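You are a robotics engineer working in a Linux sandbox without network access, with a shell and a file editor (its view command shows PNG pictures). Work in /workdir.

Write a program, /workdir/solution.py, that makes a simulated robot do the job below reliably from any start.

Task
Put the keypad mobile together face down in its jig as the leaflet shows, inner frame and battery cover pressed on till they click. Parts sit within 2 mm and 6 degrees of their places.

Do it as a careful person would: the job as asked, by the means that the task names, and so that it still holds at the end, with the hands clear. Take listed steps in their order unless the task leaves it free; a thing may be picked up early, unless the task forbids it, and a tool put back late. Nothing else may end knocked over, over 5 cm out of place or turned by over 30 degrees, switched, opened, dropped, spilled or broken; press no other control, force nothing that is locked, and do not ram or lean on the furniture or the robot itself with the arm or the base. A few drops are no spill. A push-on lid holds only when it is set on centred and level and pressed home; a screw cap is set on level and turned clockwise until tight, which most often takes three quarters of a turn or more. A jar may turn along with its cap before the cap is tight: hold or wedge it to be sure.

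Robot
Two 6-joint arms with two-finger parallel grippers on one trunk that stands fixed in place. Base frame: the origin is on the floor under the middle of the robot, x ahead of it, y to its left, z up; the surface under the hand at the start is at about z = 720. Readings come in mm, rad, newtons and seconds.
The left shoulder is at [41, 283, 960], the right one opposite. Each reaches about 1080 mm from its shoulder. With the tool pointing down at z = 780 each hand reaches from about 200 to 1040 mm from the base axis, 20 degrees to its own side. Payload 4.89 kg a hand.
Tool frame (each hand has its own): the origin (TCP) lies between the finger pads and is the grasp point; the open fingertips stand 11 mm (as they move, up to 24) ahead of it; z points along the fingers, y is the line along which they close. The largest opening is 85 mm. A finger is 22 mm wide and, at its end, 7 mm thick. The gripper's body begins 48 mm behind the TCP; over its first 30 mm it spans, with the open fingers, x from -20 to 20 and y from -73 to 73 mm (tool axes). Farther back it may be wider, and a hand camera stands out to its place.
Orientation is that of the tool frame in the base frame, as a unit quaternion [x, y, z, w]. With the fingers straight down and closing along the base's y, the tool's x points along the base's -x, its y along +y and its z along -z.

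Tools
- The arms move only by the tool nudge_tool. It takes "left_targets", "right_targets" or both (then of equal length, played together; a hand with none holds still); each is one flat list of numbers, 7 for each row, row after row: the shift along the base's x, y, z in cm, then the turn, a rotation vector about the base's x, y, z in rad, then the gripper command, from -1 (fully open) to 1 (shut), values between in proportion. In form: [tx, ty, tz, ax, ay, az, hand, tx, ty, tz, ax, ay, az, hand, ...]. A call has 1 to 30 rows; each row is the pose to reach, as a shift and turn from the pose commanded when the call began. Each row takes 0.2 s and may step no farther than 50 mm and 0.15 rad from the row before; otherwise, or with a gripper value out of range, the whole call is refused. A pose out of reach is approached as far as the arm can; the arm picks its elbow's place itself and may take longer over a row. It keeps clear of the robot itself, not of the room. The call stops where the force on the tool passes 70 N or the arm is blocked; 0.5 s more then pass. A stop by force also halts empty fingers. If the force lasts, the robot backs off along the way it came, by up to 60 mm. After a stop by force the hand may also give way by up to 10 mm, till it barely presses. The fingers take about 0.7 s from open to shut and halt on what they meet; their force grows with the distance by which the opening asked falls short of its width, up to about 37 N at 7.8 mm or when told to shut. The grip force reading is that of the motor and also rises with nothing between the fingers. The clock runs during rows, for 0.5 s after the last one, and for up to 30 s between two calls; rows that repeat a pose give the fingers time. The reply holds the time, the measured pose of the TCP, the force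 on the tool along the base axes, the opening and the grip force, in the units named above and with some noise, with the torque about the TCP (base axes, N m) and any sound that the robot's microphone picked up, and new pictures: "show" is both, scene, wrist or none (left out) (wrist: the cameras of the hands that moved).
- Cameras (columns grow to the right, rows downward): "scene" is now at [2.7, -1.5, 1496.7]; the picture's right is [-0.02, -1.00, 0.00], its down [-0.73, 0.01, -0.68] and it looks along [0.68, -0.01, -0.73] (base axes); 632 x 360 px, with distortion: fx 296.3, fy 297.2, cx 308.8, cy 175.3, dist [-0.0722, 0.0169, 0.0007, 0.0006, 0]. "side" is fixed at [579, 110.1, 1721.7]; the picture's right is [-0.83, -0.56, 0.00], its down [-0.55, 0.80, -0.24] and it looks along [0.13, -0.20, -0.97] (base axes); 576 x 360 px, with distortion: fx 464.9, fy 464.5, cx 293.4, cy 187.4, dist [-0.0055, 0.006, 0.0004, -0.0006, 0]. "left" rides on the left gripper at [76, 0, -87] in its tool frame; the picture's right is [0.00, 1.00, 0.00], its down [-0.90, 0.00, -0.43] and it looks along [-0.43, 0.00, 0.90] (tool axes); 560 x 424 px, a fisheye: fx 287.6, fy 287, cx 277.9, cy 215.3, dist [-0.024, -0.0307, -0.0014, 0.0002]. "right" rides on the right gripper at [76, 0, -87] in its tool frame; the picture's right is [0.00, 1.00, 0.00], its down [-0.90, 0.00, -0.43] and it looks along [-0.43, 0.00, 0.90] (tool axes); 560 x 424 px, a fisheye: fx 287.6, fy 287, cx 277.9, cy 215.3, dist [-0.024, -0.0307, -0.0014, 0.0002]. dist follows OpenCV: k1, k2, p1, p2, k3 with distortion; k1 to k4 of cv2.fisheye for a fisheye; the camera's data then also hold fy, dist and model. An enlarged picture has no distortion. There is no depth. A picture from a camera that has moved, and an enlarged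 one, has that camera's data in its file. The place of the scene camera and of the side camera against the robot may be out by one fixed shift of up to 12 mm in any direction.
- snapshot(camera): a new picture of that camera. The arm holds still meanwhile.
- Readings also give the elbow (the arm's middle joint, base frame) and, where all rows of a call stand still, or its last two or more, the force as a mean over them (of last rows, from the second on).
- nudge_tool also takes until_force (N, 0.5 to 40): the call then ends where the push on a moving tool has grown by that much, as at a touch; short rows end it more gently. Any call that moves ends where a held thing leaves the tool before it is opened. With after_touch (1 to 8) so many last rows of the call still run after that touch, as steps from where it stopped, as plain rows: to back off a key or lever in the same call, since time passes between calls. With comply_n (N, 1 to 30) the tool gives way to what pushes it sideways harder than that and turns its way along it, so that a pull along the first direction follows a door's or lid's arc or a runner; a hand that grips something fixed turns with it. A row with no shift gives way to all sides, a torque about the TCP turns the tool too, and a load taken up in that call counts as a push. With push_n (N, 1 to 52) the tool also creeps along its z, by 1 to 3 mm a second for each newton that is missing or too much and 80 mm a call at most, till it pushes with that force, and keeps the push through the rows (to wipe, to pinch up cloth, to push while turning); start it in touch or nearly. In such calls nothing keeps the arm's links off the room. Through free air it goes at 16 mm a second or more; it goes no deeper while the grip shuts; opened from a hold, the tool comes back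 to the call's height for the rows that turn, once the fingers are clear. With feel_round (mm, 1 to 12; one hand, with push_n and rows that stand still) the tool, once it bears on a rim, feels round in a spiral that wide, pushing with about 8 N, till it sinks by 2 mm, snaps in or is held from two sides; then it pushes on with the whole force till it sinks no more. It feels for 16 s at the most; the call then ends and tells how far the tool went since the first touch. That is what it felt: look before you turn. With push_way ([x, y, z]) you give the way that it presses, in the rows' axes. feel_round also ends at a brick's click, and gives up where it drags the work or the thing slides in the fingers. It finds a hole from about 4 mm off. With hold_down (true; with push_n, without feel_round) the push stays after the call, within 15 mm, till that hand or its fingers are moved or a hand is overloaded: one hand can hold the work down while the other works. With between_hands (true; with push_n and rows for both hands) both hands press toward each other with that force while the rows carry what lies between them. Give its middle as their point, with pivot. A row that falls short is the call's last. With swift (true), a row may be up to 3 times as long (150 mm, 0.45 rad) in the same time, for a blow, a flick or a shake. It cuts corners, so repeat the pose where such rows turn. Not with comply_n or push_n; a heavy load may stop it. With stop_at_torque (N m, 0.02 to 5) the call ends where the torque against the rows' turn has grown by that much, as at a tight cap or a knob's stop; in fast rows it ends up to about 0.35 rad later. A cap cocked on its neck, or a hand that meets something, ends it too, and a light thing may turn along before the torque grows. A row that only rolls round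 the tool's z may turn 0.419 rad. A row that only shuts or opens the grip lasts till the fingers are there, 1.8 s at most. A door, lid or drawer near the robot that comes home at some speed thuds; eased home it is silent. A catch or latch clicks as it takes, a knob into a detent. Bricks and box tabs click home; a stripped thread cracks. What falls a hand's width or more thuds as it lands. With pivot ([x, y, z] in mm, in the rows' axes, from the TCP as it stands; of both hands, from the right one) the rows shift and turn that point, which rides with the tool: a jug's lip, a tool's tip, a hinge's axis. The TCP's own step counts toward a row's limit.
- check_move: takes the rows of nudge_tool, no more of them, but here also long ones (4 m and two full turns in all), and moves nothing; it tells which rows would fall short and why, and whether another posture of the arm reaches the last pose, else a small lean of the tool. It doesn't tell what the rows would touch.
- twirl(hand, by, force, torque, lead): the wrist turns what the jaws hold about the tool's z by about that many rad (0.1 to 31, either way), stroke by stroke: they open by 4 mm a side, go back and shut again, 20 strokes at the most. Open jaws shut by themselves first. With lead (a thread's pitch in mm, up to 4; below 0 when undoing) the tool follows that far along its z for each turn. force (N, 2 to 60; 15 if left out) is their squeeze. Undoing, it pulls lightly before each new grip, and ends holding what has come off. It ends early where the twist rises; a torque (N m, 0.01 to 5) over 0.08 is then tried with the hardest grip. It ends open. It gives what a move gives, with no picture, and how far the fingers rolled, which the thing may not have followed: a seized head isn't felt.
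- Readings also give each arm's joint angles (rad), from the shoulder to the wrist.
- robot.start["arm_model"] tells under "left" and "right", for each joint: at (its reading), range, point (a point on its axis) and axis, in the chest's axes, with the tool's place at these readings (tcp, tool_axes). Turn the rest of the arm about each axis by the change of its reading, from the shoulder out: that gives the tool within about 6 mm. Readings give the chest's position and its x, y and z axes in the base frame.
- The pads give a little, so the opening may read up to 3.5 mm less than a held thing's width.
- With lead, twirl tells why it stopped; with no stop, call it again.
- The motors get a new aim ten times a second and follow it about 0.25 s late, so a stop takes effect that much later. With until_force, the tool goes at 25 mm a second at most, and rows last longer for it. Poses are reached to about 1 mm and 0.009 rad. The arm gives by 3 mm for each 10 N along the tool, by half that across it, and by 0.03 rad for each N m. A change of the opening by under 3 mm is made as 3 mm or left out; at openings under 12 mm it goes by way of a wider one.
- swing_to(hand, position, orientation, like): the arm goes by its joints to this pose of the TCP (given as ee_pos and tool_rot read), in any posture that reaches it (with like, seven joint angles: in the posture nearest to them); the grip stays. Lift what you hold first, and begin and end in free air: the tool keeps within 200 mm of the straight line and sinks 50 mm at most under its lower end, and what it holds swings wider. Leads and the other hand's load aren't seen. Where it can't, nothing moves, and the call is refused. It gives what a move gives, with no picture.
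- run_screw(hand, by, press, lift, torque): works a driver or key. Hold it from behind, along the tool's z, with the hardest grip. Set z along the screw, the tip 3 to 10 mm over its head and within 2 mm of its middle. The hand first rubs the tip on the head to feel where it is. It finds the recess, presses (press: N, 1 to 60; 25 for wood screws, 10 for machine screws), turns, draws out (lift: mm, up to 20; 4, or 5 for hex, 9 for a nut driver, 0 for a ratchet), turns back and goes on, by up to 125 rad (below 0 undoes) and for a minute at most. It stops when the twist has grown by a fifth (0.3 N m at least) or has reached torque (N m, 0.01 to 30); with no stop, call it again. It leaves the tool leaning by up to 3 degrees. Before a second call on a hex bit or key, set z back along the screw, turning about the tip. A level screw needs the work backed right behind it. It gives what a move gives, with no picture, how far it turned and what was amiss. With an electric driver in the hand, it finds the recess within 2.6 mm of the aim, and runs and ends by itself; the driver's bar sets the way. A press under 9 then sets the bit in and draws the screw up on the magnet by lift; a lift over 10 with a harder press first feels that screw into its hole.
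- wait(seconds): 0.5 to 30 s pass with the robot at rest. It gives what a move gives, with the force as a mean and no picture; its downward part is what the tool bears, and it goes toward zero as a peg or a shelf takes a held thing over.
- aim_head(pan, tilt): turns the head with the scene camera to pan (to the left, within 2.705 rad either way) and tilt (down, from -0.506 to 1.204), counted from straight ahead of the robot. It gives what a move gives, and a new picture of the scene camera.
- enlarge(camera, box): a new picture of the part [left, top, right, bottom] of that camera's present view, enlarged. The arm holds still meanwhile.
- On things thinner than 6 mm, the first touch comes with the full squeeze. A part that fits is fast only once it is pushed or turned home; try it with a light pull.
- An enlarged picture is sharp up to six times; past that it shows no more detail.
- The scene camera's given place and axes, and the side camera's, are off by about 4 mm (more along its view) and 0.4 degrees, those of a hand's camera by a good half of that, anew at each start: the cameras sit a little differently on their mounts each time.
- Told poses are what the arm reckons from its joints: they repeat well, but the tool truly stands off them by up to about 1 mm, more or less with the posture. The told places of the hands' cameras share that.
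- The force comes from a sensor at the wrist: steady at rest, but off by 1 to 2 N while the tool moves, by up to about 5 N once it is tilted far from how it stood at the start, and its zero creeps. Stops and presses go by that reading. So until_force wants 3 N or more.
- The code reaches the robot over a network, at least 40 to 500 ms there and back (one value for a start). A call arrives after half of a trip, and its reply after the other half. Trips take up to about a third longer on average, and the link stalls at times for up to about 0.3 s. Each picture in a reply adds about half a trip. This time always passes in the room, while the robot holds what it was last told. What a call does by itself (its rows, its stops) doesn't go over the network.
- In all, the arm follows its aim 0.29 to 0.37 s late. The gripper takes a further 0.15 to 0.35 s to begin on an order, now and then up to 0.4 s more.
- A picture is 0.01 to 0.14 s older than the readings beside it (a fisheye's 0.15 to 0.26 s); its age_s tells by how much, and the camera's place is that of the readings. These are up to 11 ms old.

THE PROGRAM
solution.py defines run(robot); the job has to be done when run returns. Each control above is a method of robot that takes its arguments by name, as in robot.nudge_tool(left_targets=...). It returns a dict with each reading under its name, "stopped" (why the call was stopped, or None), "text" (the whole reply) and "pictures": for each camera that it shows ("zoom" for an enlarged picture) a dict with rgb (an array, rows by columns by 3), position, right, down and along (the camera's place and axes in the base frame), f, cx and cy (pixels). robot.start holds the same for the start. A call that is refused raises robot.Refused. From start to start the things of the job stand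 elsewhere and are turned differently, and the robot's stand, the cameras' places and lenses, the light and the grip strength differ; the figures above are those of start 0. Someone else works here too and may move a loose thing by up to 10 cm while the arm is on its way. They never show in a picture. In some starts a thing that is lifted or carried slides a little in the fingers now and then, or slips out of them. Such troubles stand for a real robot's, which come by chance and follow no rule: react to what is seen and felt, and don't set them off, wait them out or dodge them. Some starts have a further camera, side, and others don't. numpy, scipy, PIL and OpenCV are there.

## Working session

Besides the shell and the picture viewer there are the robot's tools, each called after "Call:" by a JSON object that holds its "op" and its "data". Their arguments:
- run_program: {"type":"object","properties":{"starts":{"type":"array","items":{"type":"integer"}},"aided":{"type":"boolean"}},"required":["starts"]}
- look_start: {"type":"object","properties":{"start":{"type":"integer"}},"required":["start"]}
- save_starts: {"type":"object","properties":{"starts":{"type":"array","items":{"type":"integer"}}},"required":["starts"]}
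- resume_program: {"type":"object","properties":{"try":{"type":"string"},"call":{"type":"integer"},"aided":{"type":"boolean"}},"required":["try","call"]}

Start 0 reads:
time_s: 0.0
left_ee_pos: [608.7, 209.0, 1012.8]
left_tool_rot: [0.0, 1.0, 0.0, 0.0]
left_wrist_force: [0.0, 0.0, 0.0]
left_wrist_torque: [0.0, 0.0, 0.0]
left_width: 85.1
left_finger_force: 0.1
left_joint angles: [0.136, 0.234, 0.0, 1.644, 1.878, 1.571, 0.136]
left_elbow: [157.2, 400.1, 1373.1]
right_ee_pos: [562.5, -266.0, 979.4]
right_tool_rot: [0.001, 1.0, 0.0, 0.001]
right_wrist_force: [0.0, 0.0, 0.0]
right_wrist_torque: [0.0, 0.0, 0.0]
right_width: 85.1
right_finger_force: 0.0
right_joint angles: [0.04, 0.119, 0.0, 1.874, 1.995, 1.571, 0.042]
right_elbow: [110.2, -411.0, 1382.1]
chest position: [-0.2, 0.0, 959.9]
chest axes: [[1.0, -0.0002, 0.0], [0.0002, 1.0, 0.0], [0.0, 0.0, 1.0]]
head pan, tilt: [-0.017, 0.82]
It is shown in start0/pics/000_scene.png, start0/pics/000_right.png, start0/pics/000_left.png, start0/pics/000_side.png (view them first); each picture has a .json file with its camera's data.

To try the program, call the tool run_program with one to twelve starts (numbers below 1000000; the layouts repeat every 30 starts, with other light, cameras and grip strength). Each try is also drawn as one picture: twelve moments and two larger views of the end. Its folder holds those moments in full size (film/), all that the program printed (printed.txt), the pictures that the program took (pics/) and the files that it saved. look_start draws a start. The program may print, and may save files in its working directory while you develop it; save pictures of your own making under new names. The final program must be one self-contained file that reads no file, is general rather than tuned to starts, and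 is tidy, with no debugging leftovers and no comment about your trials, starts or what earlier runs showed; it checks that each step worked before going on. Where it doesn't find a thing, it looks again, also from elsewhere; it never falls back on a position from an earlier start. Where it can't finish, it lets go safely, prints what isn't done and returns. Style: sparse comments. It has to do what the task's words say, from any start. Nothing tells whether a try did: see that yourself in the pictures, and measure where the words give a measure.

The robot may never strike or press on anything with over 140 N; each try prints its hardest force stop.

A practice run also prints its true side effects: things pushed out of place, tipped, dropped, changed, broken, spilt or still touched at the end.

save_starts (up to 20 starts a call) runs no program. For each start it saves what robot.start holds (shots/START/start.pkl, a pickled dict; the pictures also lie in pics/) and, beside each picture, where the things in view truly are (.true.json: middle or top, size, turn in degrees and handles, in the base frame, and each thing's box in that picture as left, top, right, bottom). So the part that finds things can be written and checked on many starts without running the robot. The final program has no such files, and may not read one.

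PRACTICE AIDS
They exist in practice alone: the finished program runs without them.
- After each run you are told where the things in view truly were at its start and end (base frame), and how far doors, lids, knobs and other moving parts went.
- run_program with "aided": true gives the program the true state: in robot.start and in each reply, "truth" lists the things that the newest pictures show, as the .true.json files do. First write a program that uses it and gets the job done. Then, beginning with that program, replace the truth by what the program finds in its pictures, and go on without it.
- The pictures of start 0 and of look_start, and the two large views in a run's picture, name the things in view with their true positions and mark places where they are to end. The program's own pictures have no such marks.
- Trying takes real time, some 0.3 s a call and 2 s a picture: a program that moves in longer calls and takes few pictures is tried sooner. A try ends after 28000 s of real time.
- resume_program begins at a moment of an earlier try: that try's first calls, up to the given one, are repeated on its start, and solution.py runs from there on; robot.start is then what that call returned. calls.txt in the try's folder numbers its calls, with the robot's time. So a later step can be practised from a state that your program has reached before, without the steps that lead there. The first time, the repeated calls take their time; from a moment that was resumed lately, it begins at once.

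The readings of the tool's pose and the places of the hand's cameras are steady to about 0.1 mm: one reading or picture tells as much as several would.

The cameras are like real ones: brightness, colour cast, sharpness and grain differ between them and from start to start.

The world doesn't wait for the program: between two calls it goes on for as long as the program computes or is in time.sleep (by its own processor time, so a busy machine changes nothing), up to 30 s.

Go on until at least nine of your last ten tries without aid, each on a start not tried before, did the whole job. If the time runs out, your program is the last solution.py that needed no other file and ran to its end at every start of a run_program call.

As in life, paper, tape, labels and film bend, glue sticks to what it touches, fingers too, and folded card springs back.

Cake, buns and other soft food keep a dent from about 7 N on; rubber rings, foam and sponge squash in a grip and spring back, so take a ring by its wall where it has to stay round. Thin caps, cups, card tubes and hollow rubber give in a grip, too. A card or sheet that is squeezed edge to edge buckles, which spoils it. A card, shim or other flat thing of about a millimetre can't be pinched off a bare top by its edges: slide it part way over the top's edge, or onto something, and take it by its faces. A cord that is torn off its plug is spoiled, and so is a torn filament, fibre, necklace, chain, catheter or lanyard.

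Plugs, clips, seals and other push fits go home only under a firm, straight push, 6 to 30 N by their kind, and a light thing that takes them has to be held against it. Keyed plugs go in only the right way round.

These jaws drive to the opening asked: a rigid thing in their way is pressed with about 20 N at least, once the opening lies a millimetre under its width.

```bash
cd /workdir; ls -laR . | head -50; cat start0/pics/*.json; nproc; free -g; python3 -c "import cv2, numpy, scipy; print(cv2.__version__, numpy.__version__, scipy.__version__)"
```

```text
.:
total 16
drwxr-xr-x  4 agent agent 4096 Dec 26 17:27 .
drwxr-xr-x 22 root  root  4096 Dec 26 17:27 ..
drwxr-xr-x  2 agent agent 4096 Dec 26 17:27 pics
drwxr-xr-x  3 agent agent 4096 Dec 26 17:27 start0

./pics:
total 8
drwxr-xr-x 2 agent agent 4096 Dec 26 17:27 .
drwxr-xr-x 4 agent agent 4096 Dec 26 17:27 ..

./start0:
total 12
drwxr-xr-x 3 agent agent 4096 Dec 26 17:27 .
drwxr-xr-x 4 agent agent 4096 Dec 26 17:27 ..
drwxr-xr-x 2 agent agent 4096 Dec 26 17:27 pics

./start0/pics:
total 1356
drwxr-xr-x 2 agent agent   4096 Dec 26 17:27 .
drwxr-xr-x 3 agent agent   4096 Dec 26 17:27 ..
-rw-r--r-- 1 agent agent    272 Jan  1  1970 000_left.json
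-rw-r--r-- 1 agent agent 381279 Jan  1  1970 000_left.png
-rw-r--r-- 1 agent agent    271 Jan  1  1970 000_right.json
-rw-r--r-- 1 agent agent 311711 Jan  1  1970 000_right.png
-rw-r--r-- 1 agent agent    272 Jan  1  1970 000_scene.json
-rw-r--r-- 1 agent agent 352104 Jan  1  1970 000_scene.png
-rw-r--r-- 1 agent agent    275 Jan  1  1970 000_side.json
-rw-r--r-- 1 agent agent 310478 Jan  1  1970 000_side.png
{"position": [532.5, 209.1, 1099.0], "right": [0.0019, 1.0, -0.0009], "down": [0.9032, -0.0013, 0.4291], "along": [0.4291, -0.0016, -0.9032], "f": 287.6, "cx": 277.9, "cy": 215.3, "fy": 287.0, "dist": [-0.024, -0.0307, -0.0014, 0.0002], "model": "fisheye", "age_s": 0.231}{"position": [486.4, -266.8, 1066.2], "right": [0.0035, 1.0, -0.0006], "down": [0.9024, -0.0029, 0.431], "along": [0.431, -0.0022, -0.9024], "f": 287.6, "cx": 277.9, "cy": 215.3, "fy": 287.0, "dist": [-0.024, -0.0307, -0.0014, 0.0002], "model": "fisheye", "age_s": 0.198}{"position": [2.7, -1.5, 1496.7], "right": [-0.0169, -0.9999, 0.0], "down": [-0.7308, 0.0123, -0.6825], "along": [0.6824, -0.0115, -0.7309], "f": 296.3, "cx": 308.8, "cy": 175.3, "fy": 297.2, "dist": [-0.0722, 0.0169, 0.0007, 0.0006, 0], "model": "radial", "age_s": 0.044}{"position": [579.0, 110.1, 1721.7], "right": [-0.8254, -0.5646, 0.0], "down": [-0.5485, 0.8019, -0.2368], "along": [0.1337, -0.1954, -0.9716], "f": 464.9, "cx": 293.4, "cy": 187.4, "fy": 464.5, "dist": [-0.0055, 0.006, 0.0004, -0.0006, 0], "model": "radial", "age_s": 0.038}2
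               total        used        free      shared  buff/cache   available
Mem:               3           0           3           0           0           3
Swap:              0           0           0
4.12.0 2.3.5 1.16.1
```

View /workdir/start0/pics/000_scene.png

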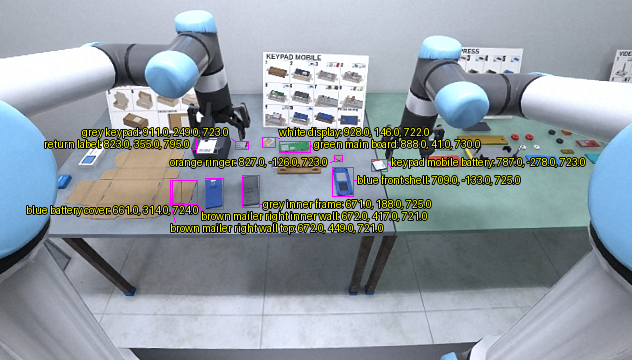

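View /workdir/start0/pics/000_right.png

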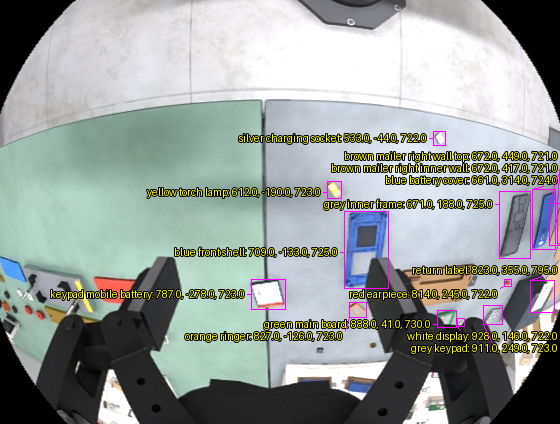

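View /workdir/start0/pics/000_left.png

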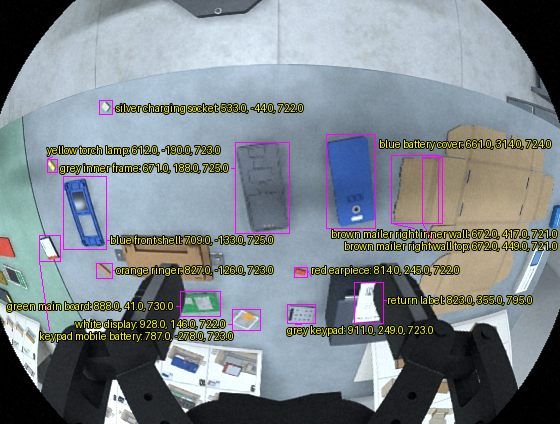

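View /workdir/start0/pics/000_side.png

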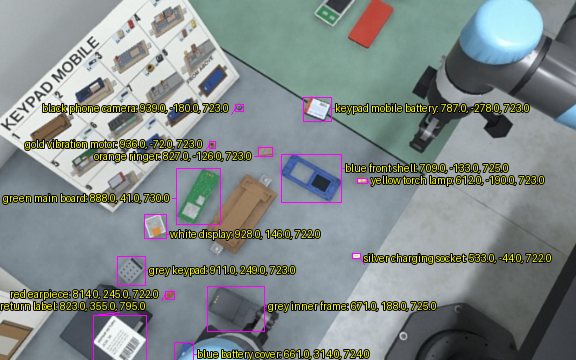

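Call:
{"op": "save_starts", "data": {"starts": [0,1,2,3,4,5,6,7,8,9,10,11,12,13,14,15,16,17,18,19]}}

```text
shots/0: start.pkl, pics/000_scene.true.json, pics/000_right.true.json, pics/000_left.true.json, pics/000_side.true.json
shots/1: start.pkl, pics/000_scene.true.json, pics/000_right.true.json, pics/000_left.true.json, pics/000_side.true.json
shots/2: start.pkl, pics/000_scene.true.json, pics/000_right.true.json, pics/000_left.true.json, pics/000_side.true.json
shots/3: start.pkl, pics/000_scene.true.json, pics/000_right.true.json, pics/000_left.true.json, pics/000_side.true.json
shots/4: start.pkl, pics/000_scene.true.json, pics/000_right.true.json, pics/000_left.true.json, pics/000_side.true.json
shots/5: start.pkl, pics/000_scene.true.json, pics/000_right.true.json, pics/000_left.true.json, pics/000_side.true.json
shots/6: start.pkl, pics/000_scene.true.json, pics/000_right.true.json, pics/000_left.true.json, pics/000_side.true.json
shots/7: start.pkl, pics/000_scene.true.json, pics/000_right.true.json, pics/000_left.true.json, pics/000_side.true.json
shots/8: start.pkl, pics/000_scene.true.json, pics/000_right.true.json, pics/000_left.true.json, pics/000_side.true.json
shots/9: start.pkl, pics/000_scene.true.json, pics/000_right.true.json, pics/000_left.true.json, pics/000_side.true.json
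shots/10: start.pkl, pics/000_scene.true.json, pics/000_right.true.json, pics/000_left.true.json, pics/000_side.true.json
shots/11: start.pkl, pics/000_scene.true.json, pics/000_right.true.json, pics/000_left.true.json, pics/000_side.true.json
shots/12: start.pkl, pics/000_scene.true.json, pics/000_right.true.json, pics/000_left.true.json, pics/000_side.true.json
shots/13: start.pkl, pics/000_scene.true.json, pics/000_right.true.json, pics/000_left.true.json, pics/000_side.true.json
shots/14: start.pkl, pics/000_scene.true.json, pics/000_right.true.json, pics/000_left.true.json, pics/000_side.true.json
shots/15: start.pkl, pics/000_scene.true.json, pics/000_right.true.json, pics/000_left.true.json, pics/000_side.true.json
shots/16: start.pkl, pics/000_scene.true.json, pics/000_right.true.json, pics/000_left.true.json, pics/000_side.true.json
shots/17: start.pkl, pics/000_scene.true.json, pics/000_right.true.json, pics/000_left.true.json, pics/000_side.true.json
shots/18: start.pkl, pics/000_scene.true.json, pics/000_right.true.json, pics/000_left.true.json, pics/000_side.true.json
shots/19: start.pkl, pics/000_scene.true.json, pics/000_right.true.json, pics/000_left.true.json, pics/000_side.true.json
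```

```bash
cd /workdir; cat > solution.py <<'E'
import numpy as np
def run(robot):
    print(robot.start.keys())
    print(robot.start['text'])
    print(robot.start.get('truth'))
    print(robot.start['arm_model'])
    r=robot.enlarge(camera='scene', box=[255,45,375,135])
    print(r['text'])
    r=robot.enlarge(camera='scene', box=[260,60,320,100])
    r=robot.enlarge(camera='scene', box=[310,60,370,100])
    r=robot.enlarge(camera='scene', box=[260,95,320,135])
    r=robot.enlarge(camera='scene', box=[310,95,370,135])
    print({k:(v if k!='rgb' else v.shape) for k,v in r['pictures']['zoom'].items()})
E
```

```text
(no output)
```

Call:
{"op": "run_program", "data": {"starts": [0], "aided": true}}

```text
start 0: the program ran to its end; ended at 0 s after 5 calls; force stops 0; side effects: none; picture: runs/002_start0/film.png
truly, at the start (base frame, mm): blue front shell middle [709.0, -133.0, 725.0], turned 4.0 degrees; red earpiece middle [814.0, 245.0, 722.0], turned -19.0 degrees; silver charging socket middle [533.0, -44.0, 722.0], turned -48.0 degrees; white display middle [928.0, 146.0, 722.0], turned 146.0 degrees; grey keypad middle [911.0, 249.0, 723.0], turned 83.0 degrees; green main board middle [888.0, 41.0, 730.0], turned -82.0 degrees; yellow torch lamp middle [612.0, -190.0, 723.0], turned 129.0 degrees; black phone camera middle [939.0, -180.0, 723.0], turned -93.0 degrees; gold vibration motor middle [936.0, -72.0, 723.0], turned -107.0 degrees; orange ringer middle [827.0, -126.0, 723.0], turned 133.0 degrees; keypad mobile battery middle [787.0, -278.0, 723.0], turned 12.0 degrees; grey inner frame middle [671.0, 188.0, 725.0], turned 8.0 degrees; blue battery cover middle [661.0, 314.0, 724.0], turned -168.0 degrees; return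 label middle [823.0, 355.0, 795.0], turned -90.0 degrees; brown mailer right inner wall middle [672.0, 417.0, 721.0], turned to 0.0 degrees (shut 90.0, open 0.0); brown mailer right wall top middle [672.0, 449.0, 721.0], turned to 0.0 degrees (shut 90.0, open 0.0)
truly, at the end (base frame, mm): blue front shell middle [709.0, -133.0, 725.0], turned 4.0 degrees; red earpiece middle [814.0, 245.0, 722.0], turned -19.0 degrees; silver charging socket middle [533.0, -44.0, 722.0], turned -48.0 degrees; white display middle [928.0, 146.0, 722.0], turned 146.0 degrees; grey keypad middle [911.0, 249.0, 723.0], turned 83.0 degrees; green main board middle [888.0, 41.0, 730.0], turned -82.0 degrees; yellow torch lamp middle [612.0, -190.0, 723.0], turned 129.0 degrees; black phone camera middle [939.0, -180.0, 723.0], turned -93.0 degrees; gold vibration motor middle [936.0, -72.0, 723.0], turned -107.0 degrees; orange ringer middle [827.0, -126.0, 723.0], turned 133.0 degrees; keypad mobile battery middle [787.0, -278.0, 723.0], turned 12.0 degrees; grey inner frame middle [671.0, 188.0, 725.0], turned 8.0 degrees; blue battery cover middle [661.0, 314.0, 724.0], turned -168.0 degrees; return label middle [823.0, 355.0, 795.0], turned -90.0 degrees; brown mailer right inner wall middle [672.0, 417.0, 721.0], turned to 0.0 degrees (shut 90.0, open 0.0); brown mailer right wall top middle [672.0, 449.0, 721.0], turned to 0.0 degrees (shut 90.0, open 0.0)
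truly, parts that move: brown mailer right inner wall turns from 90 (shut) to 0 (open) degrees: 0 at the start, 0 to 0 on the way, 0 at the end; brown mailer right wall top turns from 90 (shut) to 0 (open) degrees: 0 at the start, 0 to 0 on the way, 0 at the end
ot_top_z': [720.0, 729.0]}, {'name': 'blue battery cover', 'centre': [661.0, 314.0, 724.0], 'size': [128.0, 56.0, 7.0], 'yaw': -168.0, 'tilt': 0, 'foot_top_z': [720.0, 727.0]}, {'name': 'return label', 'centre': [823.0, 355.0, 795.0], 'size': [60.0, 80.0, 0.0], 'yaw': -90.0, 'tilt': 0, 'foot_top_z': [795.0, 796.0]}, {'name': 'brown mailer right inner wall', 'centre': [672.0, 417.0, 721.0], 'handles': [[672.0, 395.0, 721.0]], 'moves': 'turns', 'axis': [-1.0, 0.0, 0.0], 'pivot': [672.0, 446.0, 721.0], 'now': 0.0, 'shut_open': [90.0, 0.0]}, {'name': 'brown mailer right wall top', 'centre': [672.0, 449.0, 721.0], 'moves': 'turns', 'axis': [-1.0, 0.0, 0.0], 'pivot': [672.0, 453.0, 721.0], 'now': 0.0, 'shut_open': [90.0, 0.0]}]
{'left': {'at': [0.13701, 0.2344, 0.0, 1.64393, 1.87797, 1.57062, 0.13648], 'range': [[-2.96706, 2.96706], [-1.65806, 1.95477], [0.0, 0.0], [0.03491, 2.86234], [-1.15192, 4.76475], [-2.96706, 2.96706], [-3.05433, 3.05433]], 'point': [[60.0, 420.0, 0.0], [41.2, 283.3, 0.0], [41.2, 283.3, 0.0], [156.8, 399.6, 413.4], [526.9, 348.6, 294.7], [509.6, 222.8, 294.7], [608.6, 209.1, 194.7]], 'axis': [[0.0, 0.0, -1.0], [0.1365, 0.9906, 0.0], [0.0, 0.0, 0.0], [0.1365, 0.9906, 0.0], [-0.1365, -0.9906, 0.0], [0.9906, -0.1365, -0.0003], [0.0003, 0.0, 1.0]], 'slides': [False, False, False, False, False, False, False], 'tcp': [608.6, 209.1, 52.7], 'tool_axes': [[-1.0, 0.0004, 0.0003], [0.0004, 1.0, 0.0], [-0.0003, 0.0, -1.0]]}, 'right': {'at': [0.03944, 0.11833, 0.0, 1.87483, 1.99474, 1.57062, 0.04136], 'range':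 [[-2.96706, 2.96706], [-1.65806, 1.95477], [0.0, 0.0], [0.03491, 2.86234], [-1.15192, 4.76475], [-2.96706, 2.96706], [-3.05433, 3.05433]], 'point': [[60.0, -420.0, 0.0], [54.6, -282.1, 0.0], [54.6, -282.1, 0.0], [109.9, -411.0, 422.0], [467.1, -396.9, 261.3], [462.1, -270.0, 261.3], [562.2, -266.0, 161.5]], 'axis': [[0.0, 0.0, 1.0], [-0.0395, 0.9992, 0.0], [0.0, 0.0, 0.0], [-0.0395, 0.9992, 0.0], [0.0395, -0.9992, 0.0], [-0.9992, -0.0395, -0.0017], [0.0016, 0.0003, -1.0]], 'slides': [False, False, False, False, False, False, False], 'tcp': [562.4, -266.0, 19.5], 'tool_axes': [[-1.0, 0.0019, -0.0016], [0.0019, 1.0, 0.0003], [0.0016, 0.0003, -1.0]]}}
3.88 times; it has an f, cx and cy of its own
{'position': array([   2.7,   -1.5, 1496.7]), 'right': array([-0.0167, -0.9999,  0.    ]), 'down': array([-0.7308,  0.0122, -0.6825]), 'along': array([ 0.6824, -0.0114, -0.7309]), 'f': 2610.5, 'cx': 38.9, 'cy': 711.8, 'age_s': 0.035, 'rgb': (357, 632, 3)}
```

```bash
cd /workdir; ls -R runs | head -50; cat runs/002_start0/printed.txt | head -c 9000; cat runs/002_start0/calls.txt; ls -R shots/0
```

```text
runs:
002_start0

runs/002_start0:
calls.txt
film
film.png
pics
printed.txt
solution.py

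runs/002_start0/film:
00_0s.png
01_0s.png
02_0s.png
03_0s.png
04_0s.png
05_0s.png
06_0s.png
07_0s.png
08_0s.png
09_0s.png
10_0s.png
11_0s.png

runs/002_start0/pics:
000_left.json
000_left.png
000_right.json
000_right.png
000_scene.json
000_scene.png
000_side.json
000_side.png
001_zoom.json
001_zoom.png
002_zoom.json
002_zoom.png
003_zoom.json
003_zoom.png
004_zoom.json
004_zoom.png
005_zoom.json
005_zoom.png
dict_keys(['stopped', 'text', 'time_s', 'left_ee_pos', 'left_tool_rot', 'left_wrist_force', 'left_wrist_torque', 'left_width', 'left_finger_force', 'left_joint angles', 'left_elbow', 'right_ee_pos', 'right_tool_rot', 'right_wrist_force', 'right_wrist_torque', 'right_width', 'right_finger_force', 'right_joint angles', 'right_elbow', 'chest position', 'chest axes', 'head pan, tilt', 'truth', 'pictures', 'arm_model'])
time_s: 0.0
left_ee_pos: [608.7, 209.0, 1012.8]
left_tool_rot: [0.0, 1.0, 0.0, 0.0]
left_wrist_force: [0.0, 0.0, 0.0]
left_wrist_torque: [0.0, 0.0, 0.0]
left_width: 85.1
left_finger_force: 0.1
left_joint angles: [0.136, 0.234, 0.0, 1.644, 1.878, 1.571, 0.136]
left_elbow: [157.2, 400.1, 1373.1]
right_ee_pos: [562.5, -266.0, 979.4]
right_tool_rot: [0.001, 1.0, 0.0, 0.001]
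right_wrist_force: [0.0, 0.0, 0.0]
right_wrist_torque: [0.0, 0.0, 0.0]
right_width: 85.1
right_finger_force: 0.0
right_joint angles: [0.04, 0.119, 0.0, 1.874, 1.995, 1.571, 0.042]
right_elbow: [110.2, -411.0, 1382.1]
chest position: [-0.2, 0.0, 959.9]
chest axes: [[1.0, -0.0002, 0.0], [0.0002, 1.0, 0.0], [0.0, 0.0, 1.0]]
head pan, tilt: [-0.017, 0.82]
[{'name': 'blue front shell', 'centre': [709.0, -133.0, 725.0], 'size': [128.0, 56.0, 10.0], 'yaw': 4.0, 'tilt': 0, 'foot_top_z': [720.0, 730.0]}, {'name': 'red earpiece', 'centre': [814.0, 245.0, 722.0], 'size': [9.0, 18.0, 5.0], 'yaw': -19.0, 'tilt': 0, 'foot_top_z': [720.0, 725.0]}, {'name': 'silver charging socket', 'centre': [533.0, -44.0, 722.0], 'size': [10.0, 14.0, 5.0], 'yaw': -48.0, 'tilt': 0, 'foot_top_z': [720.0, 725.0]}, {'name': 'white display', 'centre': [928.0, 146.0, 722.0], 'size': [42.0, 36.0, 5.0], 'yaw': 146.0, 'tilt': 0, 'foot_top_z': [720.0, 725.0]}, {'name': 'grey keypad', 'centre': [911.0, 249.0, 723.0], 'size': [46.0, 40.0, 7.0], 'yaw': 83.0, 'tilt': 0, 'foot_top_z': [720.0, 727.0]}, {'name': 'green main board', 'centre': [888.0, 41.0, 730.0], 'size': [120.0, 44.0, 3.0], 'yaw': -82.0, 'tilt': 0, 'foot_top_z': [728.0, 731.0]}, {'name': 'yellow torch lamp', 'centre': [612.0, -190.0, 723.0], 'size': [9.0, 20.0, 6.0], 'yaw': 129.0, 'tilt': 0, 'foot_top_z': [720.0, 725.0]}, {'name': 'black phone camera', 'centre': [939.0, -180.0, 723.0], 'size': [12.0, 12.0, 5.0], 'yaw': -93.0, 'tilt': 0, 'foot_top_z': [720.0, 725.0]}, {'name': 'gold vibration motor', 'centre': [936.0, -72.0, 723.0], 'size': [13.0, 13.0, 6.0], 'yaw': -107.0, 'tilt': 0, 'foot_top_z': [720.0, 725.0]}, {'name': 'orange ringer', 'centre': [827.0, -126.0, 723.0], 'size': [16.0, 30.0, 6.0], 'yaw': 133.0, 'tilt': 0, 'foot_top_z': [720.0, 725.0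]}, {'name': 'keypad mobile battery', 'centre': [787.0, -278.0, 723.0], 'size': [52.0, 44.0, 6.0], 'yaw': 12.0, 'tilt': 0, 'foot_top_z': [720.0, 725.0]}, {'name': 'grey inner frame', 'centre': [671.0, 188.0, 725.0], 'size': [128.0, 56.0, 9.0], 'yaw': 8.0, 'tilt': 0, 'foot_top_z': [720.0, 729.0]}, {'name': 'blue battery cover', 'centre': [661.0, 314.0, 724.0], 'size': [128.0, 56.0, 7.0], 'yaw': -168.0, 'tilt': 0, 'foot_top_z': [720.0, 727.0]}, {'name': 'return label', 'centre': [823.0, 355.0, 795.0], 'size': [60.0, 80.0, 0.0], 'yaw': -90.0, 'tilt': 0, 'foot_top_z': [795.0, 796.0]}, {'name': 'brown mailer right inner wall', 'centre': [672.0, 417.0, 721.0], 'handles': [[672.0, 395.0, 721.0]], 'moves': 'turns', 'axis': [-1.0, 0.0, 0.0], 'pivot': [672.0, 446.0, 721.0], 'now': 0.0, 'shut_open': [90.0, 0.0]}, {'name': 'brown mailer right wall top', 'centre': [672.0, 449.0, 721.0], 'moves': 'turns', 'axis': [-1.0, 0.0, 0.0], 'pivot': [672.0, 453.0, 721.0], 'now': 0.0, 'shut_open': [90.0, 0.0]}]
{'left': {'at': [0.13701, 0.2344, 0.0, 1.64393, 1.87797, 1.57062, 0.13648], 'range': [[-2.96706, 2.96706], [-1.65806, 1.95477], [0.0, 0.0], [0.03491, 2.86234], [-1.15192, 4.76475], [-2.96706, 2.96706], [-3.05433, 3.05433]], 'point': [[60.0, 420.0, 0.0], [41.2, 283.3, 0.0], [41.2, 283.3, 0.0], [156.8, 399.6, 413.4], [526.9, 348.6, 294.7], [509.6, 222.8, 294.7], [608.6, 209.1, 194.7]], 'axis': [[0.0, 0.0, -1.0], [0.1365, 0.9906, 0.0], [0.0, 0.0, 0.0], [0.1365, 0.9906, 0.0], [-0.1365, -0.9906, 0.0], [0.9906, -0.1365, -0.0003], [0.0003, 0.0, 1.0]], 'slides': [False, False, False, False, False, False, False], 'tcp': [608.6, 209.1, 52.7], 'tool_axes': [[-1.0, 0.0004, 0.0003], [0.0004, 1.0, 0.0], [-0.0003, 0.0, -1.0]]}, 'right': {'at': [0.03944, 0.11833, 0.0, 1.87483, 1.99474, 1.57062, 0.04136],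 'range': [[-2.96706, 2.96706], [-1.65806, 1.95477], [0.0, 0.0], [0.03491, 2.86234], [-1.15192, 4.76475], [-2.96706, 2.96706], [-3.05433, 3.05433]], 'point': [[60.0, -420.0, 0.0], [54.6, -282.1, 0.0], [54.6, -282.1, 0.0], [109.9, -411.0, 422.0], [467.1, -396.9, 261.3], [462.1, -270.0, 261.3], [562.2, -266.0, 161.5]], 'axis': [[0.0, 0.0, 1.0], [-0.0395, 0.9992, 0.0], [0.0, 0.0, 0.0], [-0.0395, 0.9992, 0.0], [0.0395, -0.9992, 0.0], [-0.9992, -0.0395, -0.0017], [0.0016, 0.0003, -1.0]], 'slides': [False, False, False, False, False, False, False], 'tcp': [562.4, -266.0, 19.5], 'tool_axes': [[-1.0, 0.0019, -0.0016], [0.0019, 1.0, 0.0003], [0.0016, 0.0003, -1.0]]}}
3.88 times; it has an f, cx and cy of its own
{'position': array([   2.7,   -1.5, 1496.7]), 'right': array([-0.0167, -0.9999,  0.    ]), 'down': array([-0.7308,  0.0122, -0.6825]), 'along': array([ 0.6824, -0.0114, -0.7309]), 'f': 2610.5, 'cx': 38.9, 'cy': 711.8, 'age_s': 0.035, 'rgb': (357, 632, 3)}
1 0.1 s enlarge
2 0.1 s enlarge
3 0.2 s enlarge
4 0.3 s enlarge
5 0.4 s enlarge
shots/0:
pics
start.pkl

shots/0/pics:
000_left.json
000_left.png
000_left.true.json
000_right.json
000_right.png
000_right.true.json
000_scene.json
000_scene.png
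000_scene.true.json
000_side.json
000_side.png
000_side.true.json
```

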